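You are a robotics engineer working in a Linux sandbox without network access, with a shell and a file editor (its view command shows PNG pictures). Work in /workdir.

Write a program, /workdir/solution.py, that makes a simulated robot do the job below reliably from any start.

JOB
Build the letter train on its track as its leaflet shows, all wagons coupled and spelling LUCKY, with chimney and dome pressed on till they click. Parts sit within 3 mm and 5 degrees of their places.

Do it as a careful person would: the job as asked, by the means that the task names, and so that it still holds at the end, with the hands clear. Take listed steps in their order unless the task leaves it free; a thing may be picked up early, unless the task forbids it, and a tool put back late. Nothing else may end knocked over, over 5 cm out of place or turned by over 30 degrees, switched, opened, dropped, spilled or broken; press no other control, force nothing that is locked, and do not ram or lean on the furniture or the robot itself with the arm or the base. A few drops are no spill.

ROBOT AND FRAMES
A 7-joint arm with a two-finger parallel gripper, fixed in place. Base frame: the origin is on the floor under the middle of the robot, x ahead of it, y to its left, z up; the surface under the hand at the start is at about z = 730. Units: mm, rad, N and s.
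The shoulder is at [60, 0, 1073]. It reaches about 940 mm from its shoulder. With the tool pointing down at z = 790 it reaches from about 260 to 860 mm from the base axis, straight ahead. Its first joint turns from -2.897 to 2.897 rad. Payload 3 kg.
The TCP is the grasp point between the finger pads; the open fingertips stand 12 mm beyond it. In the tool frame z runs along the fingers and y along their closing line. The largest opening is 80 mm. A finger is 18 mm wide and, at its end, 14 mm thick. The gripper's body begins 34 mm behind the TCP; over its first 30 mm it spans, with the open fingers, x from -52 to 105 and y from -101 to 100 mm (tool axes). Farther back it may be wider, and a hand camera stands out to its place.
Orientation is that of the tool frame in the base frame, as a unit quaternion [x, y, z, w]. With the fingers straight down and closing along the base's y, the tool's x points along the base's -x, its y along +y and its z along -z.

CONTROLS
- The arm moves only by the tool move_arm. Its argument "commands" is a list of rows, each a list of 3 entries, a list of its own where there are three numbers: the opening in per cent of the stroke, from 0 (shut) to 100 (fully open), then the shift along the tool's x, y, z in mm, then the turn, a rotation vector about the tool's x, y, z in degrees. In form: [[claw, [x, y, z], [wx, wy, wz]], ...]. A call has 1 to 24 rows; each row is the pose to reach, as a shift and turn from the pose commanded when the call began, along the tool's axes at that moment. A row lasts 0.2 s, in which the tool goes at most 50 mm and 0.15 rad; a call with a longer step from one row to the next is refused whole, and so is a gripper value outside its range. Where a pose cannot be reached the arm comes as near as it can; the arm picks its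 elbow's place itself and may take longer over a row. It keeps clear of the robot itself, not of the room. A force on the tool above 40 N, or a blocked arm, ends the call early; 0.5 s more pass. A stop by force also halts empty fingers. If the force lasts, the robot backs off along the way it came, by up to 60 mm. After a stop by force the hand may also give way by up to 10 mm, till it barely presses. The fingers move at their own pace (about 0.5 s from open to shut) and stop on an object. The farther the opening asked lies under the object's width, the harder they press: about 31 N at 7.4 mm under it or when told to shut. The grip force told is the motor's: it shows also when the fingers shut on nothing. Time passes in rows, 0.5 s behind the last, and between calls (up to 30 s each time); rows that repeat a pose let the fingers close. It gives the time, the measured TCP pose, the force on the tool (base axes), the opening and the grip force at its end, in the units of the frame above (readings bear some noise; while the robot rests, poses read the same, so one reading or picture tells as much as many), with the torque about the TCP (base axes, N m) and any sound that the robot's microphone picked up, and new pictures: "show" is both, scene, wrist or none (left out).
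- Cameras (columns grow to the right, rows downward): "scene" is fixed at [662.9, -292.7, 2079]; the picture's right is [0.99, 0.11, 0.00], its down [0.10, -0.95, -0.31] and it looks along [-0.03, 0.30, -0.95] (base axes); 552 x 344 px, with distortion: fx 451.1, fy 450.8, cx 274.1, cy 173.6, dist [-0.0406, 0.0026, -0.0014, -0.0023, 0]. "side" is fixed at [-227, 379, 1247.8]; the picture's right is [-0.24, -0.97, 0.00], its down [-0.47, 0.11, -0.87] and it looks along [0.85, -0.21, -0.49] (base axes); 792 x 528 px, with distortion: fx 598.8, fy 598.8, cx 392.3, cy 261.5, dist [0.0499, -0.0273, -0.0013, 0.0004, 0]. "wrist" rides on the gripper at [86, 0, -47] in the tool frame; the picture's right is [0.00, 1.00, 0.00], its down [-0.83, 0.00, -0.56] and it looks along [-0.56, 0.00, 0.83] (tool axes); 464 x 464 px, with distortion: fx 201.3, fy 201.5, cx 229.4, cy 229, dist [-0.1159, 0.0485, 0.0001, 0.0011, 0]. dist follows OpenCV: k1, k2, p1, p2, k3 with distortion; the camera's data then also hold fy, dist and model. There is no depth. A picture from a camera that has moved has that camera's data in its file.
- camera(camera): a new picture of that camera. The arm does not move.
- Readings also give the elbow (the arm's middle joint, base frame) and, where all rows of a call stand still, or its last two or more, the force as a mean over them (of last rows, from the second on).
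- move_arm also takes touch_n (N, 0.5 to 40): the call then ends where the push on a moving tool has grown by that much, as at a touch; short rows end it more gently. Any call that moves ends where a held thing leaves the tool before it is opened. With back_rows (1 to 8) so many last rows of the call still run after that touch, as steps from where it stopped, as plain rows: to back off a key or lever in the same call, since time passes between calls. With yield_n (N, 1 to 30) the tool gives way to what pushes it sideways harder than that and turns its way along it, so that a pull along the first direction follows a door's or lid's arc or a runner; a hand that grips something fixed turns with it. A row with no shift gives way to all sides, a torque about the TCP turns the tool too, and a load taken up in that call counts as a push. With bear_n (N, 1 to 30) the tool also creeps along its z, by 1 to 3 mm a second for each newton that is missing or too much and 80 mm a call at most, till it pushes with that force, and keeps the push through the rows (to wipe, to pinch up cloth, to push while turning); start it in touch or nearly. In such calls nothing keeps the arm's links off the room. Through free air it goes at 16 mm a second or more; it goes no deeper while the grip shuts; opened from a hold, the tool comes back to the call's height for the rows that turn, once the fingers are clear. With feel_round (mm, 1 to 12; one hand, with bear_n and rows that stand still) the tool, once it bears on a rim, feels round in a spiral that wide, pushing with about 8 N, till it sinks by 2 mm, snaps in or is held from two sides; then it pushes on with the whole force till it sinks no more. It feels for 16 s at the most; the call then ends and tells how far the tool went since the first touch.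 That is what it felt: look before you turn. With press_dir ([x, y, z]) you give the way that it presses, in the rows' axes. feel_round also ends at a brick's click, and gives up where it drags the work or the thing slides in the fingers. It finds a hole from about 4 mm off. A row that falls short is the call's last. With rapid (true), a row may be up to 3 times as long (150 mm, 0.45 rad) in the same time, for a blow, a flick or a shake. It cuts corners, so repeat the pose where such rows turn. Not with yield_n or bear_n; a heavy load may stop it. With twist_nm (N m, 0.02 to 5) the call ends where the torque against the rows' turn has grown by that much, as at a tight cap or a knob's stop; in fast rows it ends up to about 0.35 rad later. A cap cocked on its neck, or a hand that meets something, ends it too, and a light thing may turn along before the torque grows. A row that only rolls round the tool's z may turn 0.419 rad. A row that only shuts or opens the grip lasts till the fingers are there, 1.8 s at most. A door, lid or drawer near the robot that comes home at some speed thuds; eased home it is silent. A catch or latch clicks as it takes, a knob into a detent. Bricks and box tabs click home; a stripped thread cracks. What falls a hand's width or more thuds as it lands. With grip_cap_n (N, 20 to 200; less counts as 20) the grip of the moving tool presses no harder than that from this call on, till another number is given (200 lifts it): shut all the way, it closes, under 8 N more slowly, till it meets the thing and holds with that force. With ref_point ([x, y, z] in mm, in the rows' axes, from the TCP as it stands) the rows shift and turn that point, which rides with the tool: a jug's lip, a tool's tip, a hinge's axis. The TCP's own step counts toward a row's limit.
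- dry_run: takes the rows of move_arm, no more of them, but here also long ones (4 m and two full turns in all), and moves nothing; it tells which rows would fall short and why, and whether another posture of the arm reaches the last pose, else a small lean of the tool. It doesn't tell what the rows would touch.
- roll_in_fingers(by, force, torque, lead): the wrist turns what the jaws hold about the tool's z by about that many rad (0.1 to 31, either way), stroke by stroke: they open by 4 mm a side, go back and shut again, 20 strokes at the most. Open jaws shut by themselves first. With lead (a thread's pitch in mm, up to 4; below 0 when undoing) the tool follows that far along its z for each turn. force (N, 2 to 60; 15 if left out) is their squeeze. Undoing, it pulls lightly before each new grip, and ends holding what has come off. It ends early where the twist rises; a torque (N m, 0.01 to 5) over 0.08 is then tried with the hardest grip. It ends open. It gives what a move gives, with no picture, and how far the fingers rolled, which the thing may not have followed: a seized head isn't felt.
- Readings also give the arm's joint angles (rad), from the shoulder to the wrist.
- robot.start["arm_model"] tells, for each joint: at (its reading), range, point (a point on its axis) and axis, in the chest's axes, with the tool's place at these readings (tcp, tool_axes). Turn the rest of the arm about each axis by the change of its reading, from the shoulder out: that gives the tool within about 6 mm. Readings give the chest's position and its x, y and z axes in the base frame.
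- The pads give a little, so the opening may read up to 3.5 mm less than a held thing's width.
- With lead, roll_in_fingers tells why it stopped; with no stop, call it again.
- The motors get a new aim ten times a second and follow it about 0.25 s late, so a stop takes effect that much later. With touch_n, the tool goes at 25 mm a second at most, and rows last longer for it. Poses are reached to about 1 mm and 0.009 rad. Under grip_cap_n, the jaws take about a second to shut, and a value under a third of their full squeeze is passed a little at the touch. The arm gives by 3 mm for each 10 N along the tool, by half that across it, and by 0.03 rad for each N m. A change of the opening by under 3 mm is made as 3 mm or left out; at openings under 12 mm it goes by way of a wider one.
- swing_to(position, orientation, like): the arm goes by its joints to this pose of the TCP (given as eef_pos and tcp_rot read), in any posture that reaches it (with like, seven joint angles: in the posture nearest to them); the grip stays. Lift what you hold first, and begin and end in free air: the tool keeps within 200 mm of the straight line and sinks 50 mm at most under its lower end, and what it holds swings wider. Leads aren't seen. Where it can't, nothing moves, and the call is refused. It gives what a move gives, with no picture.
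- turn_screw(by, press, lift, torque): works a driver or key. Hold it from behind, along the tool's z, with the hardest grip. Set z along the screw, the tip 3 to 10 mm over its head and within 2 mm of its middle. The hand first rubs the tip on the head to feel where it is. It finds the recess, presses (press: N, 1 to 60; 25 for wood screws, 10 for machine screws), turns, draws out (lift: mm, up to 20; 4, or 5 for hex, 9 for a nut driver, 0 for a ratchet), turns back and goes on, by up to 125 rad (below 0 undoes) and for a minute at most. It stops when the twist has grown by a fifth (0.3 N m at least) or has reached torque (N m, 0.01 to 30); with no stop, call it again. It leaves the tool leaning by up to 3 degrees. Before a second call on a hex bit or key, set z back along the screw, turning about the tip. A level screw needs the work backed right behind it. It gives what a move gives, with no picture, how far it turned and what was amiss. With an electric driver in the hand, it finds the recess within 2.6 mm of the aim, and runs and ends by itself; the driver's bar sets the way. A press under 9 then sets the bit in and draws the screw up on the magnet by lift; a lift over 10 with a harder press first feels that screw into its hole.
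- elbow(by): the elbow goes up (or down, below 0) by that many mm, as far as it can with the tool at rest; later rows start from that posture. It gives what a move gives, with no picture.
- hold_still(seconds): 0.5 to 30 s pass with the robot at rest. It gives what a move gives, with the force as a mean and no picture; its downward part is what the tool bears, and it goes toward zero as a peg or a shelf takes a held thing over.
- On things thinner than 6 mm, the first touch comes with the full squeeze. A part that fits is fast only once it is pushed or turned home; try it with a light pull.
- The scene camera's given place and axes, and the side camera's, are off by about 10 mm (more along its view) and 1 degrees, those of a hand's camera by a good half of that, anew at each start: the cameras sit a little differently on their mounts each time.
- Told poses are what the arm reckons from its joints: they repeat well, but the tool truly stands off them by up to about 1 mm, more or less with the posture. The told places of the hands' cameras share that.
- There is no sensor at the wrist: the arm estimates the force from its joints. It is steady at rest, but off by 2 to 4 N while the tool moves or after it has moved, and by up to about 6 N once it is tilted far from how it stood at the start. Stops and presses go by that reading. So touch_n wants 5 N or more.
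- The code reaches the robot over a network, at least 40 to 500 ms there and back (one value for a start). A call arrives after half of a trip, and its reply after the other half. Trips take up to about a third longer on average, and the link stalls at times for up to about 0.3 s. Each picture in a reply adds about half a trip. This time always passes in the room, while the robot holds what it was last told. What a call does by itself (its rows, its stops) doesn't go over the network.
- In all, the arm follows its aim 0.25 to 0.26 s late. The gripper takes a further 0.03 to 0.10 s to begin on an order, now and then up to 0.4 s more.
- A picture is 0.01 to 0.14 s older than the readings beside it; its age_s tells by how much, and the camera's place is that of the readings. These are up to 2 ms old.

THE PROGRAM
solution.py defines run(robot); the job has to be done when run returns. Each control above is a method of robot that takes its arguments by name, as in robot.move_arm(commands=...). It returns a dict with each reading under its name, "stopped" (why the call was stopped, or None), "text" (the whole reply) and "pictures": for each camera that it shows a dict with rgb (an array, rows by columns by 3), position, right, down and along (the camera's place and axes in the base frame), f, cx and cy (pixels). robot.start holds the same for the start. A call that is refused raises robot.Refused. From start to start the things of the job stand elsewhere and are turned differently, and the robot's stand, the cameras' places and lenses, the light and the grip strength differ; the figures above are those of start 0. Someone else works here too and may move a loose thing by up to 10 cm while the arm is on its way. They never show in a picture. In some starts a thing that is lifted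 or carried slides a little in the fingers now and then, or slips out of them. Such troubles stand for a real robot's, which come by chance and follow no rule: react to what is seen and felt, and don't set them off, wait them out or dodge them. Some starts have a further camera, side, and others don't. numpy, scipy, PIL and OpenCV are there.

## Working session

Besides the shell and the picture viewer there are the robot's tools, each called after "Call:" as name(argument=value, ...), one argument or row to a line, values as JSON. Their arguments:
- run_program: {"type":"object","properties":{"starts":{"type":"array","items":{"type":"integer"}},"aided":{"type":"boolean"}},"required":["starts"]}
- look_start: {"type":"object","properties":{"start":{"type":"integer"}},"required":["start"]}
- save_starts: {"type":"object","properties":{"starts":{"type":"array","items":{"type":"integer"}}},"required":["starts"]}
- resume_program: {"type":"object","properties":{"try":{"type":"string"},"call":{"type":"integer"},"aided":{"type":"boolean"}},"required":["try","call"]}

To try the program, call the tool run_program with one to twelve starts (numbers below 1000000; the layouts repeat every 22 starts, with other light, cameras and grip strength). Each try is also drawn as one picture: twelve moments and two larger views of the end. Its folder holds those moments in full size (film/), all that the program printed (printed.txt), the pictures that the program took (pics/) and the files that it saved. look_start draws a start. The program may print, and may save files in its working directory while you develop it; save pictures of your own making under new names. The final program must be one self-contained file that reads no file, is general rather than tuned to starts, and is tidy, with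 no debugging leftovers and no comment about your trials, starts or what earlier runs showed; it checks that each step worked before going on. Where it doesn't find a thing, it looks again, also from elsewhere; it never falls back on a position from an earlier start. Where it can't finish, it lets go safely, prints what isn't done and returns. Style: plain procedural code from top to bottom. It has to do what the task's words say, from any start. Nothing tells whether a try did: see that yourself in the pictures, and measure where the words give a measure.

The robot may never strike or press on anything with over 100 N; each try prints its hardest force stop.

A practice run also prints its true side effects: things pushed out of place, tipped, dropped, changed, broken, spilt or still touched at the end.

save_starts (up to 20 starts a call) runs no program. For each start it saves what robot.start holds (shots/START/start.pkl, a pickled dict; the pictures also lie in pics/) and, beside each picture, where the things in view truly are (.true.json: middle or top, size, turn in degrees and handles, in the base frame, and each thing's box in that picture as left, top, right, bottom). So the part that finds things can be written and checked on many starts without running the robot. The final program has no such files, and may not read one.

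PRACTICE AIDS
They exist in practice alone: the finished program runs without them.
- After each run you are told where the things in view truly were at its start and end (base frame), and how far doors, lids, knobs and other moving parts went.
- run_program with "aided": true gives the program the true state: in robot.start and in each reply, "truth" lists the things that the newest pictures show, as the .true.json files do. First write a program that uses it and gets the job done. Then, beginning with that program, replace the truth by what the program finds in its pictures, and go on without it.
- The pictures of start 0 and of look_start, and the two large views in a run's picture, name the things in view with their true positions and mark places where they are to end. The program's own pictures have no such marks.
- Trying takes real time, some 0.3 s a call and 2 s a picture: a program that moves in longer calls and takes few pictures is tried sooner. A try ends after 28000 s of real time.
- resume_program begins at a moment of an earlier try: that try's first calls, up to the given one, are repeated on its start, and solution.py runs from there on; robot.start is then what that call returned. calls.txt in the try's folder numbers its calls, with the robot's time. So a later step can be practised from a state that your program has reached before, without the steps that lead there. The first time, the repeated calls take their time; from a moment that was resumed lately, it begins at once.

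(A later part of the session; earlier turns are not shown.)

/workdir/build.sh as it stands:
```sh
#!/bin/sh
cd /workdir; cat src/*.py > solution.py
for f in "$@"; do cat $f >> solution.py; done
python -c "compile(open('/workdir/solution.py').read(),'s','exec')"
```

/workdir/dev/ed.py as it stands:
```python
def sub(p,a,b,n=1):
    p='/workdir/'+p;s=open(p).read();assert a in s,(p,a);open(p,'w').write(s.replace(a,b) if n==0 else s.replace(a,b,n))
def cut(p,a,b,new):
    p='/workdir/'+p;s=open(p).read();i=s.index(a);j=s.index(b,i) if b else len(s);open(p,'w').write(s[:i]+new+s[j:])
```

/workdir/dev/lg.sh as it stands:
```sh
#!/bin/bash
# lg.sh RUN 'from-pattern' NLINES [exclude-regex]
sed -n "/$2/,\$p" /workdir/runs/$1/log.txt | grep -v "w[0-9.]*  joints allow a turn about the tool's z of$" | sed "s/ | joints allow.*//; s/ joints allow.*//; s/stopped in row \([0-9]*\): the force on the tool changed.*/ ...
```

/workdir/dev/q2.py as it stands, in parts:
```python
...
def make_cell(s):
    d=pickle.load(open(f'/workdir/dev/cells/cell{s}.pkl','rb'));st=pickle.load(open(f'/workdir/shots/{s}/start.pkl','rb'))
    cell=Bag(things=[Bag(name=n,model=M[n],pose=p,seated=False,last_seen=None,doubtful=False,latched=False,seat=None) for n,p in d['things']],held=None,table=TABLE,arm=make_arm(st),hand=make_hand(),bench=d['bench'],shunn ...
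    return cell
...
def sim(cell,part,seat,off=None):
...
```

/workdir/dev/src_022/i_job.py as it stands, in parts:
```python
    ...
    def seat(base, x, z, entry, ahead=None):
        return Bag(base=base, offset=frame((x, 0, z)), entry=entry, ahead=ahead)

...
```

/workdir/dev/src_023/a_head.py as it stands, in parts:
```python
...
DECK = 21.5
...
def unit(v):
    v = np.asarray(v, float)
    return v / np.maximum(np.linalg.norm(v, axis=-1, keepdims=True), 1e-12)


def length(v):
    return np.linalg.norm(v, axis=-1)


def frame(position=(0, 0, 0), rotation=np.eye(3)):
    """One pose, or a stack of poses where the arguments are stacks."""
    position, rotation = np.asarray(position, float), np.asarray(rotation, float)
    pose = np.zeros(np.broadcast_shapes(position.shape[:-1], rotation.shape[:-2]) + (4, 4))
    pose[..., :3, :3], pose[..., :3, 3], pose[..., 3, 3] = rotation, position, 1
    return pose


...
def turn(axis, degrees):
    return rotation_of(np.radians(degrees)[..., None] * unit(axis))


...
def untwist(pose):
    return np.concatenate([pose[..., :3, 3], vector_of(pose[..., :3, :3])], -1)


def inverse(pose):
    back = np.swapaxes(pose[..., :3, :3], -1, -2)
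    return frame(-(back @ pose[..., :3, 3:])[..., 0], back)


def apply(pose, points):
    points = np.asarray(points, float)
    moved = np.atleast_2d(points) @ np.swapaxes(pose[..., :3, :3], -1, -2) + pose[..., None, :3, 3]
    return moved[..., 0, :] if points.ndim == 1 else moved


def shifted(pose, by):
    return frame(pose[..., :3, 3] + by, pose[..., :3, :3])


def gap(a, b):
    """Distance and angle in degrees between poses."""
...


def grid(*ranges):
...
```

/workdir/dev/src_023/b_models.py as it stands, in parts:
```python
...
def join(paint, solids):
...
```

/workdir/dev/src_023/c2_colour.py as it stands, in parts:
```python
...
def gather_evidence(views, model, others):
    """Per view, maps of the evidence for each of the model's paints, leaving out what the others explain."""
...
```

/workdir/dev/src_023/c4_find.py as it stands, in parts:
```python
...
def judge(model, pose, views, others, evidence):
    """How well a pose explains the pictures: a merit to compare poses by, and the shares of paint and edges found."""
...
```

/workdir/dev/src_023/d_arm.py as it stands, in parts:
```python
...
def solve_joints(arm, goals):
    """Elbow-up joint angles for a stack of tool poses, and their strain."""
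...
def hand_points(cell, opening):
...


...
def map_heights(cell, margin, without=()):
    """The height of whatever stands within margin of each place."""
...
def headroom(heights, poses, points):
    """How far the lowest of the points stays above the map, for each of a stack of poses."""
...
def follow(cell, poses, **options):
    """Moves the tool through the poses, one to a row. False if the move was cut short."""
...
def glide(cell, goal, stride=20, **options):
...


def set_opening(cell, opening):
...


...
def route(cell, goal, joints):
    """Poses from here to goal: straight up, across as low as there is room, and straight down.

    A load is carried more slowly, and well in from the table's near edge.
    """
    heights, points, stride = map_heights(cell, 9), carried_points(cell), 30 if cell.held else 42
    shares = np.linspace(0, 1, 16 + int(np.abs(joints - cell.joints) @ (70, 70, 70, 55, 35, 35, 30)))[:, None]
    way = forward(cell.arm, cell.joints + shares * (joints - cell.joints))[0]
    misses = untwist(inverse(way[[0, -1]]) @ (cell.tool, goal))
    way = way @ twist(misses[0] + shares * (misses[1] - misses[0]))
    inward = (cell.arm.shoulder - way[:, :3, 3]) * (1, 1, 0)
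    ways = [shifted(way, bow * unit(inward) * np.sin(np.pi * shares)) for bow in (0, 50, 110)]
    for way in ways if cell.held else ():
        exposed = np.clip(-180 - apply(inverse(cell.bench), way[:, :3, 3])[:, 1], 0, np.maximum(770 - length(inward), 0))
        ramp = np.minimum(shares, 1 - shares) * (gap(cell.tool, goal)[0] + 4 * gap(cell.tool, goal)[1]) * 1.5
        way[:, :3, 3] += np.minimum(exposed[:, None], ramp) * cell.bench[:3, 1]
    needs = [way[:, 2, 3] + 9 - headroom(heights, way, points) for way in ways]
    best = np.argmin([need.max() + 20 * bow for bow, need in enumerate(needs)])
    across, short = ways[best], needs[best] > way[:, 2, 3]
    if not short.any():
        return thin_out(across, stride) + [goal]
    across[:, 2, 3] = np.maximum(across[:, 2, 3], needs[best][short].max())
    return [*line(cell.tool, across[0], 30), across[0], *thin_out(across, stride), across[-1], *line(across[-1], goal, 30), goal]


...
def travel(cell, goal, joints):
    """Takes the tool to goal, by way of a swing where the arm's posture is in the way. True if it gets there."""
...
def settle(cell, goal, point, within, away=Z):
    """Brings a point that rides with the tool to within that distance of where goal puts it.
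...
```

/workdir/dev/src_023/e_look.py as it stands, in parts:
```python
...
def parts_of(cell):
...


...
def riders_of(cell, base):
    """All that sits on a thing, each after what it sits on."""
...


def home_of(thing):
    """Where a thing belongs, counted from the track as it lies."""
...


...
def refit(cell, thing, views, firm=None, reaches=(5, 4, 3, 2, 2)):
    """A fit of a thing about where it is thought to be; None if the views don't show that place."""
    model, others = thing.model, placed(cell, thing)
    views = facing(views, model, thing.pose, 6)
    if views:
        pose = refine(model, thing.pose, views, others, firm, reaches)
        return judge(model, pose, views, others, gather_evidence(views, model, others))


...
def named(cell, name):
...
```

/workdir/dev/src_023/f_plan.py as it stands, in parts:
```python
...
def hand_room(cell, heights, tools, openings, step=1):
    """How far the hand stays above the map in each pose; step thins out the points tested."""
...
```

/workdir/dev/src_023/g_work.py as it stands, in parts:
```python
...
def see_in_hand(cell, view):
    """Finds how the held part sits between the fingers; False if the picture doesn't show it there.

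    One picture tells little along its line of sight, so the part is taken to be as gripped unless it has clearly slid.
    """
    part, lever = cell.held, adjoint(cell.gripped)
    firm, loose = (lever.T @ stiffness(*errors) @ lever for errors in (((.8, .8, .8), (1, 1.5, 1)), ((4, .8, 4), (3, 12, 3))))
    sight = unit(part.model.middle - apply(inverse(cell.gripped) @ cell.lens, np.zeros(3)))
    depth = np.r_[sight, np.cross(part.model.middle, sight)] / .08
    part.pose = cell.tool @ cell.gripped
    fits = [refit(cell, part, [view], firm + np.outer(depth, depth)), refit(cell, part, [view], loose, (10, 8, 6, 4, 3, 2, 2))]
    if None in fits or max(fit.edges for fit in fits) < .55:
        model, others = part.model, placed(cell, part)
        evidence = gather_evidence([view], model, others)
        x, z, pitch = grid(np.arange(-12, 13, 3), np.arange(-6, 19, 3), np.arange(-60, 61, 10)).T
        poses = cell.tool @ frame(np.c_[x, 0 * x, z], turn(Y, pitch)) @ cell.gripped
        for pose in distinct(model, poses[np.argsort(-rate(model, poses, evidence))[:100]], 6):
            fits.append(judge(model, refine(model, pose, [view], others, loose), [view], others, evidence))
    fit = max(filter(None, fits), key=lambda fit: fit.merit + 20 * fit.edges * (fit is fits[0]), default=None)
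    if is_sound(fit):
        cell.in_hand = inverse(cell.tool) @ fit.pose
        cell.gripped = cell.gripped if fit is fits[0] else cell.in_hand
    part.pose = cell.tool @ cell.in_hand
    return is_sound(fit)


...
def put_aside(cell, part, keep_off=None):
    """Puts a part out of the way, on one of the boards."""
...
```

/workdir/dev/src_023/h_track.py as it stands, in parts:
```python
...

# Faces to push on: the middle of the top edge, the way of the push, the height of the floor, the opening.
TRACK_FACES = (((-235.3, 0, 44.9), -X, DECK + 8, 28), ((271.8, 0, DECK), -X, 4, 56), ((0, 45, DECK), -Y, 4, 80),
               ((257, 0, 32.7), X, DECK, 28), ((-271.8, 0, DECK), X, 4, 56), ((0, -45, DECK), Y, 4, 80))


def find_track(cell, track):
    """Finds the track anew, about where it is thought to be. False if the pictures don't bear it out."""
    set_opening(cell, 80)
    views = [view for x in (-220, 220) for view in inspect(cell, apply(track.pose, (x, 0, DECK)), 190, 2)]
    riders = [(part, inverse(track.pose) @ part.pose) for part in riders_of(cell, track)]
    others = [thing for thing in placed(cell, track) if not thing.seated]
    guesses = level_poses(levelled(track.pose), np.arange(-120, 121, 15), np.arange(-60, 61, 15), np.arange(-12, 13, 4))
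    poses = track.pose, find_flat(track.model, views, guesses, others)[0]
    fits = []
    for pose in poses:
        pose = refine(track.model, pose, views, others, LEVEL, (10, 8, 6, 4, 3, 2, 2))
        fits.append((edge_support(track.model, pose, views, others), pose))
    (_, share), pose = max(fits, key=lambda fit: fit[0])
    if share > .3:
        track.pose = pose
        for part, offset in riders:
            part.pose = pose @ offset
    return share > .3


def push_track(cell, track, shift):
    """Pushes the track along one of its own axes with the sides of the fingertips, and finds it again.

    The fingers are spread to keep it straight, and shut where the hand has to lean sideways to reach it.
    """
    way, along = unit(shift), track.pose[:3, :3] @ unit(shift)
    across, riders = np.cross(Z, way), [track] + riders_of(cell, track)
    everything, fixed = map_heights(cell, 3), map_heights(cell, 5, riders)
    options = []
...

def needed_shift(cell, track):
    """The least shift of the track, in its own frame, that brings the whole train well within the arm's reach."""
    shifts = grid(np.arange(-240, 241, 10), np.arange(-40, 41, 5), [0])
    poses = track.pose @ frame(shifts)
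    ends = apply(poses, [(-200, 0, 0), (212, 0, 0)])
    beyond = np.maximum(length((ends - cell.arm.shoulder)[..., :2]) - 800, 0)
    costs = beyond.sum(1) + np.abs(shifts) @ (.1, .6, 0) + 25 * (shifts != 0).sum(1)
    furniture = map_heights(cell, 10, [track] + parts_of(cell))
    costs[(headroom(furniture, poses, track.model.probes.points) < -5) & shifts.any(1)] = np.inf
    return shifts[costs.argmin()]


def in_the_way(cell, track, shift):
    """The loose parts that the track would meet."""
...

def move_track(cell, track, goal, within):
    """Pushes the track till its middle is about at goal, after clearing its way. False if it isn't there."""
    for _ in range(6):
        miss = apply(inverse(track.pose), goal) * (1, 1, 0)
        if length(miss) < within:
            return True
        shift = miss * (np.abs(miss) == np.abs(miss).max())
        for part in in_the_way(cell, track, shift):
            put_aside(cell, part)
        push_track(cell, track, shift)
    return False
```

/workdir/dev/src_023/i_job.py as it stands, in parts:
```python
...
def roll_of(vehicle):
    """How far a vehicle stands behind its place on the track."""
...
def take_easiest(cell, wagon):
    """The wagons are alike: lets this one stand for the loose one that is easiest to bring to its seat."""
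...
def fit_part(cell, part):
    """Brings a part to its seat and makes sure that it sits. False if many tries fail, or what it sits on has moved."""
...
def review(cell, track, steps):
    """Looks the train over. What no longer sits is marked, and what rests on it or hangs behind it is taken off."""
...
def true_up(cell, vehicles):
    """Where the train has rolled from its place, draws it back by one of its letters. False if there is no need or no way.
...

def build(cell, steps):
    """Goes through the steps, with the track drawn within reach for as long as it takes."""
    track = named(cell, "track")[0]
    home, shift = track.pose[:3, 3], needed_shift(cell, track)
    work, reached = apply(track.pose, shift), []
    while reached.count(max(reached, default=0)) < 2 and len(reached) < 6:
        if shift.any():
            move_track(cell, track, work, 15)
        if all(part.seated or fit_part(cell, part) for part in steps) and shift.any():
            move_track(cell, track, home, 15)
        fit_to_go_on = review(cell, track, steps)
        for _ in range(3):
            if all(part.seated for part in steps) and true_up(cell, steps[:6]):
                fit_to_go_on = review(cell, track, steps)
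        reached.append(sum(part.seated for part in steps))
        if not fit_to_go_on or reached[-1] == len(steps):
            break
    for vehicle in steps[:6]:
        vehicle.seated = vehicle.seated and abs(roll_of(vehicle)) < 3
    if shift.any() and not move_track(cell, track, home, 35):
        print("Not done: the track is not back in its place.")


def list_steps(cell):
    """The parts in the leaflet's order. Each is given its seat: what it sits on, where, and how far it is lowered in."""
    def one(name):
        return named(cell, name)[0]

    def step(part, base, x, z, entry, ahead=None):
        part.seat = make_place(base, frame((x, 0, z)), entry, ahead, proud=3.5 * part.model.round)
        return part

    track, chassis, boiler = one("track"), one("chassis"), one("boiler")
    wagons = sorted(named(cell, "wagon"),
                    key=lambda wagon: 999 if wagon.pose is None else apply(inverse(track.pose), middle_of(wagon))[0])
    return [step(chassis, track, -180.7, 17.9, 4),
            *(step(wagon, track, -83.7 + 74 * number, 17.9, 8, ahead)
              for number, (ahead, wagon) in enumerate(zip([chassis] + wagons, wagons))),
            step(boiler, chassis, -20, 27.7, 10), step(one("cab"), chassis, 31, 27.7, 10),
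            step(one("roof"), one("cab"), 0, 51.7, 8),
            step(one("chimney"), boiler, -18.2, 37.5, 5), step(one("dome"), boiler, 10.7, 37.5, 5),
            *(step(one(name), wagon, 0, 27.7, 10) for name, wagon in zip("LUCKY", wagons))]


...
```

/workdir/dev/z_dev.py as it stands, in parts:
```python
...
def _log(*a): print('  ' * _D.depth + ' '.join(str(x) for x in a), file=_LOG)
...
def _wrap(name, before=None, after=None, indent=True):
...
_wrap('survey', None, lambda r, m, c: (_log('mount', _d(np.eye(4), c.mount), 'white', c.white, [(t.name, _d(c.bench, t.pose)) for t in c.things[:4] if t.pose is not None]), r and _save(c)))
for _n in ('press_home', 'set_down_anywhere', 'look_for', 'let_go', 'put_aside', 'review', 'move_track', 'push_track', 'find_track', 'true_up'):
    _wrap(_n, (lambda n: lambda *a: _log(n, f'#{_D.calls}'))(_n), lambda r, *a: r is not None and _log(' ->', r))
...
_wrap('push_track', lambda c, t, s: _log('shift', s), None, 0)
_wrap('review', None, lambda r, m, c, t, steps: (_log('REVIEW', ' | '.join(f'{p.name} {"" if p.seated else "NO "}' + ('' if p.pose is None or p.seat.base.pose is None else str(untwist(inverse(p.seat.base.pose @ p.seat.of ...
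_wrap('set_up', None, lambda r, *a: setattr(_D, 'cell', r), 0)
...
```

```bash
cd /workdir && dev/lg.sh 023_start113 '^== boiler #' 22 'settle'; echo; dev/lg.sh 023_start117 '^== chimney #' 20 'settle'; echo;  dev/lg.sh 023_start111 '^== wagon #' 22 'settle'
```

```text
== boiler #266 t541 real 802
  examine boiler #266
    travel True [0.6 0.2] q [ 1.75  0.4   0.    2.22  0.03  0.55 -2.72] now [ 0.95  0.57  0.78  2.19 -0.64  0.67 -2.28]
    refit boiler pic82x3 m304 p0.94 s0.73 e0.57 [0.11 0.56 0.33] [ 0.2 -0.3 -0.1]
   -> True [-38.7 530.6 765.5] up [-0. -0.  1.] [0.11 0.56 0.33] [ 0.2 -0.3 -0.1]
  plan boiler cost 1.8 y[0. 1. 0.] z[ 0.  0. -1.] at[ 0.  0. 23.] w34.1 o43 tw0 lean 0 q[1.75 0.53 0.   2.22 0.01 0.38 1.67] places 1 1.1s
  pick #272
    refit boiler pic83x1 m305 p0.90 s0.64 e0.60 [ 1.25 -0.19 -0.6 ] [-0.1 -0.7  0.2]
    #277 t573 move_arm z769.0 F[ 0.3 -1.   1.2] w42.9  
   -> True width 32.8 for 34.1
    refit boiler pic84x1 m83 p0.24 s0.18 e0.51 [-0.22  0.1  -0.1 ] [-0.2  0.5 -0.1]
    refit boiler pic84x1 m77 p0.25 s0.19 e0.49 [ 0.48  0.05 -0.26] [-0.3  0.3 -0.1]
  in hand True [-0.04 -0.18 -0.1 ] [-0.2 -0.5 -0.1]
  place chassis [-20.  -0.  28.] up[0. 0. 1.] lean 0 q[1.55 0.76 0.   1.68 0.   0.71 1.54]
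  lower #280
      refit boiler pic85x1 m64 p0.02 s0.16 e0.49 [-0.24  0.19 -0.06] [ 0.1  0.6 -0.1]
      refit boiler pic85x1 m78 p0.01 s0.16 e0.53 [-0.84  0.19  0.16] [ 0.   0.7 -0.1]
    in hand False [0. 0. 0.] [0. 0. 0.]
   -> False [ 0.47  0.13 23.47] [-0.1 -0.1  0. ]
    refit boiler pic86x1 m65 p0.01 s0.17 e0.50 [-0.23  0.16 -0.06] [-0.   0.5 -0.1]
    refit boiler pic86x1 m76 p-0.00 s0.16 e0.53 [-0.85  0.15  0.15] [-0.1  0.7 -0.1]
  in hand False [0. 0. 0.] [0. 0. 0.]

== chimney #396 t939 real 1164
  examine chimney #396
    refit chimney pic122x3 m86 p0.88 s0.94 e0.61 [-0.   -0.41  0.8 ] [ 0.4 -0.3 -9.2]
   -> True [127.3 644.  745.4] up [ 0.61 -0.27  0.75] [-0.   -0.41  0.8 ] [ 0.4 -0.3 -9.2]
  plan chimney cost 5.2 y[0. 1. 0.] z[-0.5   0.   -0.87] at[ 9.8  0.  13.5] w14.8 o29 tw0 lean 14 q[ 1.44  0.78  0.02  1.84  0.48  0.41 -0.5
  pick #403
    refit chimney pic123x1 m68 p0.96 s0.64 e0.69 [0.12 0.02 0.8 ] [-0.1 -0.1 -0. ]
    #407 t971 move_arm z751.4 F[ 1.1 -0.1  0.4] w28.9  
   -> True width 14.1 for 14.8
    refit chimney pic124x1 m10 p0.88 s0.23 e0.28 [ 0.11  0.22 -0.09] [ 0.1 -1.1 -0. ]
    refit chimney pic124x1 m11 p0.86 s0.22 e0.34 [-1.06  0.21  4.66] [ 2.4 -3.9  0.9]
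  in hand False [0. 0. 0.] [0. 0. 0.]
  set_down_anywhere #410
    #412 t982 move_arm z767.7 F[-0.2 -0.1  5. ] w14.1  
    let_go #412
  examine chimney #414
    refit chimney pic127x3 m-6 p0.17 s0.84 e0.23 [-0.66 -1.16  0.34] [-0.7  0.2 -0.1]
   -> True [116.8 545.4 755.5] up [-0.03 -0.99  0.14] [ 1.34 -0.67  1.7 ] [-25.9 -38.2 103.1]
  plan chimney cost 7.0 y[0. 1. 0.] z[-0.97  0.   -0.26] at[ 7.8  0.  12.4] w14.8 o27 tw0 lean 6 q[ 1.47  0.57  0.01  2.24  0.18  0.23 -0.58
  pick #422

== wagon #71 t200 real 395
  examine wagon #71
    refit wagon pic27x3 m555 p0.92 s1.05 e0.84 [ 0.06 -0.19 -0.1 ] [ 0.1 -0.2 -0. ]
   -> True [664.1 119.1 760.6] up [0. 0. 1.] [ 0.06 -0.19 -0.09] [ 0.  -0.2 -0. ]
  plan wagon cost 2.4 y[0. 1. 0.] z[ 0.  0. -1.] at[ 0.   0.  16.9] w45.4 o54 tw0 lean 0 q[ 0.2   0.7   0.    1.92  0.    0.52 -0.59] places
  pick #77
    refit wagon pic28x1 m503 p0.88 s0.85 e0.95 [0.08 0.14 0.08] [ 0.2 -0.  -0. ]
    #81 t232 move_arm z763.9 F[-0.1 -0.6 -1.2] w54.0  
   -> True width 45.7 for 45.4
    refit wagon pic29x1 m229 p0.69 s0.47 e0.78 [ 0.25 -0.17  0.33] [-0.5 -0.1  0.2]
    refit wagon pic29x1 m234 p0.71 s0.47 e0.79 [ 0.48 -0.19  0.23] [-0.5 -0.1  0.2]
  in hand True [0.23 0.04 0.33] [-0.5  0.1  0.2]
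  place track [-84.  -0.  18.] up[0. 0. 1.] lean 0 q[0.79 1.01 0.   1.31 0.   0.82 1.56]
  lower #84
      refit wagon pic30x1 m40 p0.34 s0.63 e0.27 [ 0.    0.36 -0.09] [ 0.1 -0.2  0.3]
      refit wagon pic30x1 m68 p0.48 s0.62 e0.29 [ 0.22  0.13 -1.29] [ 1.3  0.6 -0.8]
    in hand False [0. 0. 0.] [0. 0. 0.]
   -> False [ 0.64  0.64 22.66] [ 0.1 -0.1 -0.2]
    refit wagon pic31x1 m39 p0.35 s0.63 e0.26 [-0.04  0.3  -0.11] [-0.  -0.1  0.1]
    refit wagon pic31x1 m68 p0.48 s0.62 e0.29 [ 0.19  0.14 -1.21] [ 1.3  0.7 -0.8]
  in hand False [0. 0. 0.] [0. 0. 0.]
  set_down_anywhere #88
```

```bash
cd /workdir && cat dev/pv.py | head -40; python dev/pv.py runs/023_start111 29 30 -o && cp /tmp/v.png /tmp/v1.png;  python dev/pv.py runs/023_start117 124 -o && cp /tmp/v.png /tmp/v2.png; python dev/pv.py runs/023_start121 171 -o && cp /tmp/v.png /tmp/v3.png; python - <<'E'
import cv2,numpy as np
I=[cv2.imread(f'/tmp/v{i}.png') for i in (1,2,3)];print([i.shape for i in I])
I=[cv2.resize(i,(int(i.shape[1]*464/i.shape[0]),464)) for i in I]
a=I[0];b=np.hstack(I[1:]);w=max(a.shape[1],b.shape[1])
cv2.imwrite('/tmp/v.png',np.vstack([np.pad(x,((0,0),(0,w-x.shape[1]),(0,0))) for x in (a,b)]))
E
```

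```text
# usage: pv.py RUNDIR n1 n2 ... [-o overlay] [-z zoom crop] [-l labels] [-t NAME crop round that thing] -> /tmp/v.png
from common import *
rd=sys.argv[1]; ns=[int(a) for a in sys.argv[2:] if a.isdigit()]
rd=rd if os.path.isdir(rd) else glob.glob(f'/workdir/runs/{rd}')[0]
ims=[];A=sys.argv
for n in ns:
    cell,(v,)=run_views(rd,[n]);k=3 if '-z' in A or '-t' in A else 1
    im=cv2.resize(v.raw[...,::-1],None,fx=k,fy=k,interpolation=cv2.INTER_CUBIC)
    if '-o' in A:
        T=placed(cell)
        for t in T:
            idx,_=visible_edges(v,t.model,t.pose,[o for o in T if o is not t])
            for p in project(v,apply(inverse(v.pose)@t.pose,t.model.edges.points[idx])): cv2.circle(im,tuple(((p+.5)*k-.5).round().astype(int).tolist()),0 if k==1 else 1,(255,255,0),-1)
    lab=cv2.resize(COL[v.labels],None,fx=k,fy=k,interpolation=cv2.INTER_NEAREST)
    for x in [im]+[lab]*('-l' in A):
        if '-t' in A:
            t=named(cell,A[A.index('-t')+1])[0];c=project(v,apply(inverse(v.pose),middle_of(t)));a,b=np.clip(c-70,0,324).astype(int)*3;x=x[b:b+420,a:a+420]
        elif k==3: x=x[165*3:375*3,125*3:335*3]
        x=x.copy();cv2.putText(x,str(n),(5,20),0,.7,(255,255,255),2);ims.append(x)
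c=min(len(ims),2 if '-z' in A or ('-l' in A and '-t' not in A) else 3)
while len(ims)%c: ims.append(ims[0]*0)
cv2.imwrite('/tmp/v.png',np.vstack([np.hstack(ims[i:i+c]) for i in range(0,len(ims),c)]))
[(464, 928, 3), (464, 464, 3), (464, 464, 3)]
```

View /tmp/v.png

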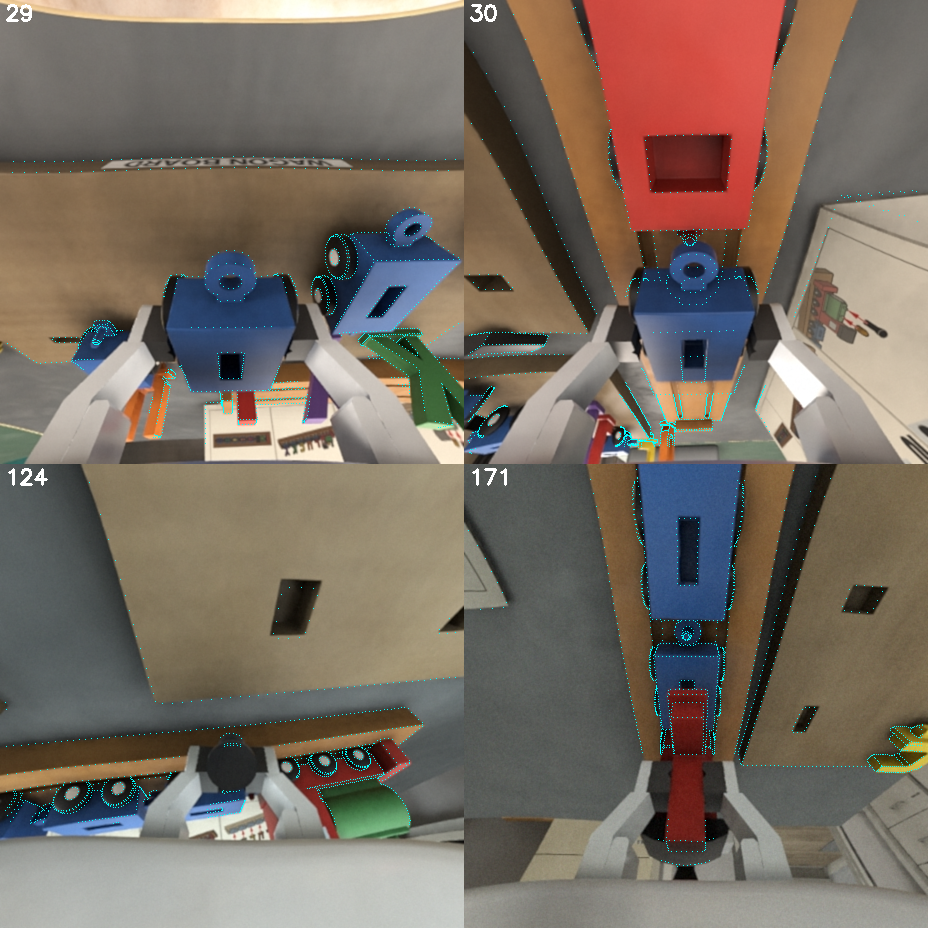

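```bash
cd /workdir && cat dev/ed.py && python - <<'E'
import sys;sys.path.insert(0,'dev')
from ed import *
sub('src/e_look.py','''        return judge(model, pose, views, others, gather_evidence(views, model, others))
''','''        masks = [other for other in others if thing is not cell.held or other.model.paint == model.paint]
        return judge(model, pose, views, others, gather_evidence(views, model, masks))
''')
sub('src/g_work.py','''        evidence = gather_evidence([view], model, others)
''','''        evidence = gather_evidence([view], model, [other for other in others if other.model.paint == model.paint])
''')
s=open('src/h_track.py').read()
a=s.index('def push_track');b=s.index('def needed_shift')
s=s[:a]+'''def plan_push(cell, track, shift):
    """The best stroke of the fingertips' sides that pushes the track along one of its own axes, or None.

    The fingers are spread to keep it straight, and shut where the hand has to stand askew to find room.
    """
    way, along = unit(shift), track.pose[:3, :3] @ unit(shift)
    across, options = np.cross(Z, way), []
    maps = [map_heights(cell, 3, without) for without in ([], [track], [track] + riders_of(cell, track))]
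    lean, tilt, spin = grid(np.arange(-45, 46, 7.5), np.arange(-30, 31, 10), np.arange(0, 360, 30)).T
    askew = (tilt != 0) | (spin % 180 != 0)
    rotations = turn(way, tilt) @ turn(across, lean) @ np.c_[way, -across, -Z] @ turn(Z, spin)
    costs = np.abs(lean) / 15 + (lean > 0) + np.abs(tilt) / 10 + 2 * askew + 2 * (spin % 90 != 0)
    for (edge, face_way, floor, spread), number in product(TRACK_FACES, np.argsort(costs)):
        if face_way @ way < .9:
            continue
        opening = 0 if askew[number] else spread
        points = hand_points(cell, opening)
        fingers = points[:2 * len(cell.hand.finger)] @ rotations[number].T
        height = floor + 2.5 - fingers[:, 2].min()
        tips = fingers[fingers[:, 2] + height < edge[2] + 3]
        place = np.array(edge) * (1, 1, 0) + Z * height - way * ((tips @ way).max() + 6) - across * (tips @ across).mean()
        start = track.pose @ frame(place, rotations[number])
        for share in (1, .5):
            tools = shifted(start, np.r_[0, 7, np.linspace(7, share * length(shift) + 6, 6)][:, None] * along)
            if all(headroom(heights, poses, points).min() > 1.5 for heights, poses in zip(maps, np.split(tools, (1, 2)))):
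                options.append(Bag(tools=tools[[0, -1]], opening=opening, cost=costs[number] + 8 * (1 - share)))
    if options:
        joints, strain = solve_joints(cell.arm, np.vstack([option.tools for option in options]))
        totals = [option.cost for option in options] + np.maximum(strain[::2], strain[1::2])
        best = totals.argmin()
        return Bag(joints=joints[2 * best], **vars(options[best])) if np.isfinite(totals[best]) else None


def push_track(cell, track, shift):
    """Pushes the track, and finds it again. False if that couldn't be done."""
    push, along = plan_push(cell, track, shift), track.pose[:3, :3] @ unit(shift)
    if push is None or not travel(cell, shifted(push.tools[0], Z * 30), push.joints):
        return False
    start, end = push.tools
    set_opening(cell, push.opening)
    settle(cell, shifted(start, Z * 18), 0 * Z, .7)
    if glide(cell, start, 3, touch_n=7):
        glide(cell, shifted(start, 10 * along), 1)
        glide(cell, end, 3, touch_n=16)
        moved = along * max((cell.tool - start)[:3, 3] @ along - 7, 0)
        for thing in [track] + riders_of(cell, track):
            thing.pose = shifted(thing.pose, moved)
        glide(cell, shifted(cell.tool, -7 * along), 3)
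    glide(cell, shifted(cell.tool, Z * 40), 8)
    return find_track(cell, track)


'''+s[b:]
s=s.replace('''               ((257, 0, 32.7), X, DECK, 28), ((-271.8, 0, DECK), X, 4, 56), ((0, -45, DECK), Y, 4, 80))''','''               ((-248.4, 0, 44.9), X, DECK + 4, 28), ((257, 0, 32.7), X, DECK, 28), ((-271.8, 0, DECK), X, 4, 56),
               ((0, -45, DECK), Y, 4, 80))''')
open('src/h_track.py','w').write(s)
E
cd dev && cat > q10.py <<'E'
from q2 import *
def show(cell,track,sh):
    t=time.time();p=plan_push(cell,track,sh)
    if p is None: return 'NONE'
    a=inverse(track.pose)@p.tools[0]
    return f'at{a[:3,3].round()} z{a[:3,2].round(2)} y{a[:3,1].round(2)} o{p.opening} c{p.cost:.1f} len{gap(*p.tools)[0]:.0f} {time.time()-t:.0f}s'
for s in range(22):
    cell=make_cell(s);track=cell.things[0];sh=needed_shift(cell,track)
    if not sh.any(): continue
    print(s,sh)
    for p in in_the_way(cell,track,sh): p.pose=None
    for k in np.argsort(-np.abs(sh))[:(sh!=0).sum()]:
        v=sh*np.eye(3)[k];print('   go',v,show(cell,track,v));track.pose=track.pose@frame(v)
    for part in list_steps(cell): part.pose=home_of(part);part.seated=True
    for k in np.argsort(-np.abs(sh))[:(sh!=0).sum()]:
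        v=-sh*np.eye(3)[k];print('   back',v,show(cell,track,v));track.pose=track.pose@frame(v)
        for part in parts_of(cell): part.pose=home_of(part)
E
python q10.py
```

```text
def sub(p,a,b,n=1):
    p='/workdir/'+p;s=open(p).read();assert a in s,(p,a);open(p,'w').write(s.replace(a,b) if n==0 else s.replace(a,b,n))
def cut(p,a,b,new):
    p='/workdir/'+p;s=open(p).read();i=s.index(a);j=s.index(b,i) if b else len(s);open(p,'w').write(s[:i]+new+s[j:])
3 [-70.   0.   0.]
   go [-70.   0.   0.] at[-220.    0.   44.] z[-0.  0. -1.] y[ 0. -1.  0.] o28 c0.0 len76 1s
   back [70. -0. -0.] at[-271.    0.   42.] z[ 0.13  0.   -0.99] y[-0.5  -0.87 -0.07] o0 c4.5 len76 1s
5 [-100.    0.    0.]
   go [-100.    0.    0.] at[-220.    0.   44.] z[ 0.  0. -1.] y[ 0. -1.  0.] o28 c0.0 len106 1s
   back [100.  -0.  -0.] at[-271.    0.   42.] z[ 0.13  0.   -0.99] y[-0.5  -0.87 -0.07] o0 c4.5 len106 1s
8 [240.   0.   0.]
   go [240.   0.   0.] at[242.   0.  36.] z[ 0.  0. -1.] y[-0. -1.  0.] o28 c0.0 len246 2s
   back [-240.   -0.   -0.] at[292.   0.  21.] z[-0.61 -0.   -0.79] y[ 0.  1. -0.] o56 c2.5 len246 1s
11 [-180.    0.    0.]
   go [-180.    0.    0.] at[-220.   -0.   44.] z[ 0. -0. -1.] y[-0. -1. -0.] o28 c0.0 len186 1s
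   back [180.  -0.  -0.] at[-293.   -0.   21.] z[ 0.    0.17 -0.98] y[-0.5  -0.85 -0.15] o0 c5.0 len186 1s
13 [-140.    0.    0.]
   go [-140.    0.    0.] at[-220.   -0.   44.] z[-0. -0. -1.] y[ 0. -1. -0.] o28 c0.0 len146 1s
   back [140.  -0.  -0.] at[-269.    0.   43.] z[ 0.61  0.   -0.79] y[-0. -1. -0.] o28 c2.5 len146 1s
16 [  0. -40.   0.]
   go [  0. -40.   0.] NONE
   back [-0. 40. -0.] NONE
17 [160.   0.   0.]
   go [160.   0.   0.] at[242.   0.  36.] z[ 0.  0. -1.] y[-0.  1. -0.] o28 c0.0 len166 2s
   back [-160.   -0.   -0.] at[293.  -0.  18.] z[ 0.  0. -1.] y[ 0.5   0.87 -0.  ] o0 c4.0 len166 1s
```

```bash
cd /workdir/dev && cat > q11.py <<'E'
from q2 import *
for s in (16,):
    cell=make_cell(s);track=cell.things[0]
    for t in cell.things[:4]: print(t.name,untwist(inverse(track.pose)@t.pose).round(2))
    print(length((apply(track.pose,[(-200,0,0),(212,0,0)])-cell.arm.shoulder)[:,:2]), apply(inverse(track.pose),cell.arm.shoulder))
    o=[]
    for part in list_steps(cell):
        target=seat=part.seat
        if part.name=='wagon': take_easiest(cell,part)
        o.append(sim(cell,part,target))
        part.pose=seat.base.pose@seat.offset;part.seated=True
    print(' '.join(o))
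E
python q11.py; cd ..; python dev/rv.py 16:all
```

```text
track [0. 0. 0. 0. 0. 0.]
engine board [-141.42 -199.26   -0.63   -0.      0.     -0.05]
letter board [ 287.98 -218.8    -0.54   -0.      0.     -0.05]
leaflet [157.07  77.67   1.92  -0.    -0.    -0.02]
[825.13 843.64] [ -31.5  -807.16  344.28]
chassis:blocked{}y29/14(64)>[1.0]blocked{}y0/0(62)>[1.0]blocked{}y0/0(62)>[1.0]y0/0(62)>[1.0]y0/0(62)>[1.0]y0/0(62)>[1.0] wagon:blocked{}y0/0(62)>[1.0]blocked{}y0/0(62)>[1.0]blocked{}y0/0(62)>[1.0]y0/0(62)>[1.0]y0/0(62)>[1.0]y0/0(62)>[1.0] wagon:blocked{}y0/0(62)>[1.0]blocked{}y0/0(62)>[1.0]blocked{}y0/0(62)>[1.0]y0/0(62)>[1.0]y0/0(62)>[1.0]y0/0(62)>[1.0] wagon:blocked{}y0/0(62)>[1.0]blocked{}y0/0(62)>[1.0]blocked{}y0/0(62)>[1.0]y0/0(62)>[1.0]y0/0(62)>[1.0]y0/0(62)>[1.0] wagon:blocked{}y0/0(62)>[1.0]blocked{}y0/0(62)>[1.0]blocked{}y0/0(62)>[1.0]y0/0(62)>[1.0]y0/0(62)>[1.0]y0/0(62)>[1.0] wagon:blocked{}y17/14(63)>[1.0]blocked{}y0/0(62)>[1.0]blocked{}y0/0(62)>[1.0]y0/0(62)>[1.0]y0/0(62)>[1.0]y0/0(62)>[1.0] boiler:x14/15(3) cab:x14/15(6) roof:y11/15(10)>[1.0]x14/15(2) chimney:y6/75(7) dome:y27/30(13) L:x12/12(15)>[-0.0]x62/30(9) U:x15/15(2) C:x30/30(5) K:x15/15(4) Y:x15/15(5)
```

View /tmp/v.png

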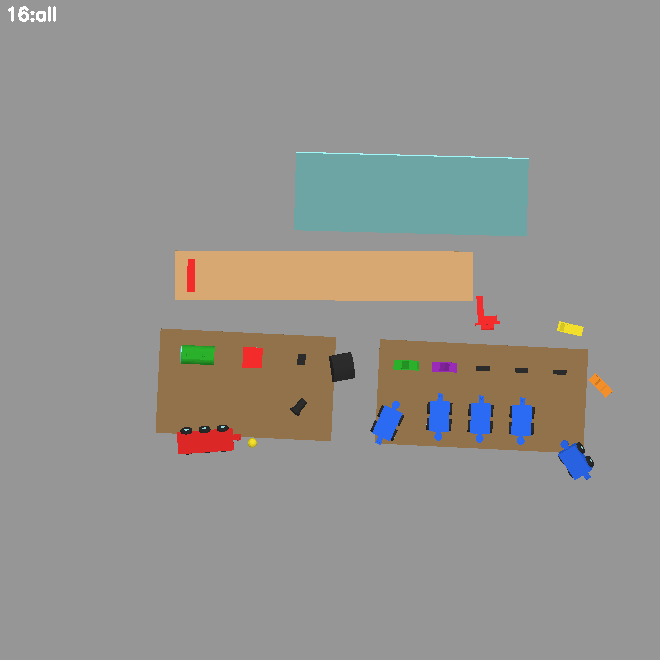

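```bash
cd /workdir && python - <<'E'
import sys;sys.path.insert(0,'dev')
from ed import *
cut('src/h_track.py','# Faces to push on','def find_track','''# Faces to push on: the middle of the top edge, the way of the push, the height of the floor, the opening.
TRACK_FACES = (((-235.3, 0, 44.9), -X, DECK + 8, 28), ((271.8, 0, DECK), -X, 4, 56),
               ((-248.4, 0, 44.9), X, DECK + 4, 28), ((257, 0, 32.7), X, DECK, 28), ((-271.8, 0, DECK), X, 4, 56))
# The buffer and the end stop, at the height to which the fingertips go down to pinch them.
TRACK_HANDLES = np.array([(-241.9, 0, DECK + 6), (262.8, 0, DECK + 1.5)])


''')
sub('src/h_track.py','pushes the track along one of its own axes, or None.','pushes the track lengthwise, or None.')
cut('src/h_track.py','def needed_shift','def needed_shift','''def plan_drag(cell, track, end, by):
    """How the fingers pinch the buffer or the end stop to swing that end of the track sideways, or None."""
    handle, pivot = TRACK_HANDLES[end], frame(TRACK_HANDLES[1 - end])
    degrees = np.degrees(by / (handle[0] - pivot[0, 3])) * np.linspace(0, 1, 2 + int(abs(by) / 2))
    poses = track.pose @ pivot @ frame(rotation=turn(Z, degrees)) @ inverse(pivot)
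    y, lean, spin = grid((-18, 0, 18), np.arange(-30, 31, 5), (90, 270)).T
    corners = np.c_[9 * np.sign(lean) * np.sign(spin - 180), 0 * y, 12 + 0 * y]
    grips = frame(handle + y[:, None] * Y, turn(X, lean) @ turn(Y, 180) @ turn(Z, spin)) @ frame(-corners)
    heights, costs = map_heights(cell, 4, [track]), np.abs(lean) / 10 + np.abs(y) / 40
    for pose in poses[[-1, 0]]:
        joints, strain = solve_joints(cell.arm, pose @ grips)
        costs = costs + np.where(hand_room(cell, heights, pose @ grips, 26 + 0 * y) > 3, strain, np.inf)
    if np.isfinite(costs.min()):
        return Bag(tools=poses @ grips[costs.argmin()], joints=joints[costs.argmin()], result=poses[-1])


def drag_end(cell, track, end, by):
    """Drags one end of the empty track sideways, and finds the track again. False if that couldn't be done."""
    drag = plan_drag(cell, track, end, by)
    if drag is None or not travel(cell, shifted(drag.tools[0], Z * 35), drag.joints):
        return False
    set_opening(cell, 26)
    settle(cell, shifted(drag.tools[0], Z * 22), 0 * Z, .7)
    if glide(cell, drag.tools[0], 3, touch_n=7):
        set_opening(cell, 0)
        if cell.width > 8 and follow(cell, drag.tools, touch_n=16):
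            track.pose = drag.result
        set_opening(cell, 26)
    glide(cell, shifted(cell.tool, Z * 40), 8)
    return find_track(cell, track)


''')
cut('src/h_track.py','def move_track',None,'''def move_track(cell, track, goal):
    """Brings the track to about that pose, after clearing its way. With a train on it, it is only moved lengthwise."""
    for _ in range(8):
        misses = (apply(inverse(track.pose) @ goal, TRACK_HANDLES) - TRACK_HANDLES) * (1, not riders_of(cell, track), 0)
        end = np.abs(misses[:, 1]).argmax()
        if abs(misses[end, 0]) < 12 and abs(misses[end, 1]) < 7:
            return
        for part in in_the_way(cell, track, misses[end]):
            put_aside(cell, part)
        if abs(misses[end, 0]) < 12:
            done = drag_end(cell, track, end, misses[end, 1])
        else:
            done = push_track(cell, track, misses[end] * X)
        if not done and not find_track(cell, track):
            return


''')
cut('src/i_job.py','def build','def list_steps','''def complete(cell, track, steps):
    """Fits the parts that don't sit yet and looks the train over, for as long as that brings it on. True if it is whole."""
    reached = []
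    while reached.count(max(reached, default=0)) < 2 and len(reached) < 6:
        for part in steps:
            if not part.seated and not fit_part(cell, part):
                break
        fit_to_go_on = review(cell, track, steps)
        for _ in range(3):
            if not all(part.seated for part in steps) or not true_up(cell, steps[:6]):
                break
            fit_to_go_on = review(cell, track, steps)
        reached.append(sum(part.seated for part in steps))
        if not fit_to_go_on or reached[-1] == len(steps):
            break
    return reached[-1] == len(steps)


def build(cell, steps):
    """Goes through the steps, with the track drawn within reach for as long as it takes."""
    track = named(cell, "track")[0]
    home = track.pose
    move_track(cell, track, home @ frame(needed_shift(cell, track)))
    whole = complete(cell, track, steps)
    if gap(home, track.pose)[0] > 45:
        move_track(cell, track, home)
        if whole:
            complete(cell, track, steps)
    for vehicle in steps[:6]:
        vehicle.seated = vehicle.seated and abs(roll_of(vehicle)) < 3
    if gap(home, track.pose)[0] > 49:
        print("Not done: the track is not back in its place.")


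''')
cut('src/d_arm.py','    for way in ways if cell.held else ():','    needs =','''    for way in ways if cell.held else ():
        ramp = np.minimum(shares, 1 - shares) * (gap(cell.tool, goal)[0] + 4 * gap(cell.tool, goal)[1]) * 1.5
        spare = 770 - length((way[:, :3, 3] - cell.arm.shoulder)[:, :2])[:, None]
        exposed = -180 - apply(inverse(cell.bench), way[:, :3, 3])[:, 1:2]
        way[:, :3, 3] += np.clip(-spare, 0, ramp) * unit(inward)
        way[:, :3, 3] += np.clip(np.minimum(exposed, spare), 0, ramp) * cell.bench[:3, 1]
''')
sub('src/d_arm.py','A load is carried more slowly, and well in from the table\'s near edge.','A load is carried more slowly, well within reach and well in from the table\'s near edge.')
sub('dev/z_dev.py',"'push_track', 'find_track'","'push_track', 'drag_end', 'find_track'")
sub('dev/z_dev.py',"_wrap('review', None","_wrap('drag_end', lambda c, t, e, b: _log('drag', e, round(b, 1)), None, 0)\n_wrap('review', None")
E
cd dev && cat > q11.py <<'E'
from q2 import *
cell=make_cell(16);track=cell.things[0]
print([p.name for p in in_the_way(cell,track,np.array([0,-40,0]))]);named(cell,'L')[0].pose=None
for end in (0,1):
    p=plan_drag(cell,track,end,-40.)
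    a=inverse(track.pose)@p.tools[0];print(a.round(2),apply(a,cell.hand.finger+Y*13)[:,2].min(),p.joints,len(p.tools),apply(inverse(track.pose)@p.result,TRACK_HANDLES))
    track.pose=p.result
E
python q11.py
```

```text
['L']
[[  -0.      1.      0.   -241.9 ]
 [   0.97    0.      0.26  -12.41]
 [   0.26    0.     -0.97   41.42]
 [   0.      0.      0.      1.  ]] 27.500000000000018 [ 1.1   1.22 -0.    0.97 -0.1   0.7  -2.8 ] 22 [[-240.32  -39.96   27.5 ]
 [ 262.8    -0.     23.  ]]Traceback (most recent call last):
  File "/workdir/dev/q11.py", line 6, in <module>
    a=inverse(track.pose)@p.tools[0];print(a.round(2),apply(a,cell.hand.finger+Y*13)[:,2].min(),p.joints,len(p.tools),apply(inverse(track.pose)@p.result,TRACK_HANDLES))
                          ^^^^^^^
AttributeError: 'NoneType' object has no attribute 'tools'
```

```bash
cd /workdir/dev && cat >> q11.py <<'E'
E
cat > q11.py <<'E'
from q2 import *
cell=make_cell(16);track=cell.things[0];named(cell,'L')[0].pose=None
for first in (0,1):
  if first: track.pose=plan_drag(cell,track,0,-40.).result
  handle=TRACK_HANDLES[1]
  y, lean, spin = grid((-22, 0), np.arange(0, 41, 5), (90, 270)).T
  corners = np.c_[9 * np.sign(lean) * np.sign(spin - 180), 0 * y, 12 + 0 * y]
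  grips = frame(handle + y[:, None] * Y, turn(X, lean) @ turn(Y, 180) @ turn(Z, spin)) @ frame(-corners)
  h=map_heights(cell,4,[track]);j,s=solve_joints(cell.arm,track.pose@grips)
  print(np.c_[y,lean,spin,s,hand_room(cell,h,track.pose@grips,26+0*y),j[:,6]][np.isfinite(s)|(y<0)])
E
python q11.py
```

```text
[[-22.     0.    90.      inf  23.02  -3.5 ]
 [-22.     0.   270.      inf  23.02  -0.36]
 [-22.     5.    90.      inf  23.03  -3.52]
 [-22.     5.   270.      inf  23.03  -0.38]
 [-22.    10.    90.      inf  23.03  -3.53]
 [-22.    10.   270.      inf  23.03  -0.41]
 [-22.    15.    90.      inf  23.03  -3.58]
 [-22.    15.   270.      inf  23.03  -0.43]
 [-22.    20.    90.      inf  23.03  -3.64]
 [-22.    20.   270.     0.72  15.72  -0.5 ]
 [-22.    25.    90.      inf  23.03   2.55]
 [-22.    25.   270.     0.21   6.03  -0.6 ]
 [-22.    30.    90.      inf  23.03   2.41]
 [-22.    30.   270.     0.16  -3.66  -0.73]
 [-22.    35.    90.      inf  23.03   2.23]
 [-22.    35.   270.     0.27 -13.27  -0.91]
 [-22.    40.    90.     1.41  23.03   1.93]
 [-22.    40.   270.     0.57 -22.73  -1.13]
 [  0.    25.   270.     1.81  22.34  -0.53]
 [  0.    30.   270.     0.82   9.31  -0.64]
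 [  0.    35.   270.     0.48   3.04  -0.79]
 [  0.    40.   270.     0.48  -6.63  -0.99]]
[[-22.     0.    90.      inf  23.02  -3.58]
 [-22.     0.   270.      inf  23.02  -0.44]
 [-22.     5.    90.      inf  23.03  -3.61]
 [-22.     5.   270.      inf  23.03  -0.46]
 [-22.    10.    90.      inf  23.03  -3.62]
 [-22.    10.   270.      inf  23.03  -0.48]
 [-22.    15.    90.      inf  23.03   2.62]
 [-22.    15.   270.      inf  23.03  -0.52]
 [-22.    20.    90.      inf  23.03   2.54]
 [-22.    20.   270.     0.88  15.72  -0.61]
 [-22.    25.    90.      inf  23.03   2.43]
 [-22.    25.   270.     0.35   6.03  -0.71]
 [-22.    30.    90.      inf  23.03   2.29]
 [-22.    30.   270.     0.18  -3.66  -0.85]
 [-22.    35.    90.      inf  23.03   2.11]
 [-22.    35.   270.     0.26 -13.27  -1.03]
 [-22.    40.    90.     0.99  23.03   1.84]
 [-22.    40.   270.     0.4  -22.73  -1.25]
 [  0.    30.   270.     1.03   9.31  -0.76]
 [  0.    35.   270.     0.62  -0.96  -0.92]
 [  0.    40.   270.     0.53  -6.64  -1.11]]
```

```bash
cd /workdir && python - <<'E'
import sys;sys.path.insert(0,'dev')
from ed import *
cut('src/h_track.py','    y, lean, spin = grid((-18','    heights, costs','''    y, lean, spin = grid(np.arange(-20, 21, 10), np.arange(-30, 31, 2.5), (90, 270)).T
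    tips = handle + np.c_[0 * y, y, 9 * np.abs(np.sin(np.radians(lean)))]
    grips = frame(tips, turn(X, lean) @ turn(Y, 180) @ turn(Z, spin)) @ frame(-12 * Z)
''')
E
cd dev; cat > q11.py <<'E'
from q2 import *
cell=make_cell(16);track=cell.things[0]
named(cell,'L')[0].pose=None
for end in (0,1):
    p=plan_drag(cell,track,end,-40.)
    a=inverse(track.pose)@p.tools[0];print(a.round(2),apply(a,cell.hand.finger+Y*13)[:,2].min(),p.joints,len(p.tools),apply(inverse(track.pose)@p.result,TRACK_HANDLES))
    track.pose=p.result
E
python q11.py; cd ..;  ./build.sh dev/z_dev.py && cp solution.py dev/sol_024.py
```

```text
[[  -0.      1.      0.   -241.9 ]
 [   0.98    0.      0.22  -22.6 ]
 [   0.22    0.     -0.98   41.16]
 [   0.      0.      0.      1.  ]] 27.500000000000064 [ 1.1   1.19 -0.    1.01 -0.08  0.73 -2.81] 22 [[-240.32  -39.96   27.5 ]
 [ 262.8    -0.     23.  ]]Traceback (most recent call last):
  File "/workdir/dev/q11.py", line 6, in <module>
    a=inverse(track.pose)@p.tools[0];print(a.round(2),apply(a,cell.hand.finger+Y*13)[:,2].min(),p.joints,len(p.tools),apply(inverse(track.pose)@p.result,TRACK_HANDLES))
                          ^^^^^^^
AttributeError: 'NoneType' object has no attribute 'tools'
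```

```bash
cd /workdir && sed -i 's/np.arange(-30, 31, 2.5), (90, 270)/np.arange(-45, 46, 2.5), (90, 270)/' src/h_track.py && cd dev && python q11.py; cd ..; ./build.sh dev/z_dev.py && cp solution.py dev/sol_024.py
```

```text
[[  -0.      1.      0.   -241.9 ]
 [   0.98    0.      0.22  -22.6 ]
 [   0.22    0.     -0.98   41.16]
 [   0.      0.      0.      1.  ]] 27.500000000000064 [ 1.1   1.19 -0.    1.01 -0.08  0.73 -2.81] 22 [[-240.32  -39.96   27.5 ]
 [ 262.8    -0.     23.  ]]
[[ -0.     1.     0.   262.8 ]
 [  0.77   0.     0.64 -17.71]
 [  0.64   0.    -0.77  37.98]
 [  0.     0.     0.     1.  ]] 23.000000000000043 [ 0.51  1.23 -0.03  1.06  0.99  0.34  1.87] 22 [[-241.9    -0.     27.5 ]
 [ 261.22  -39.96   23.  ]]
```

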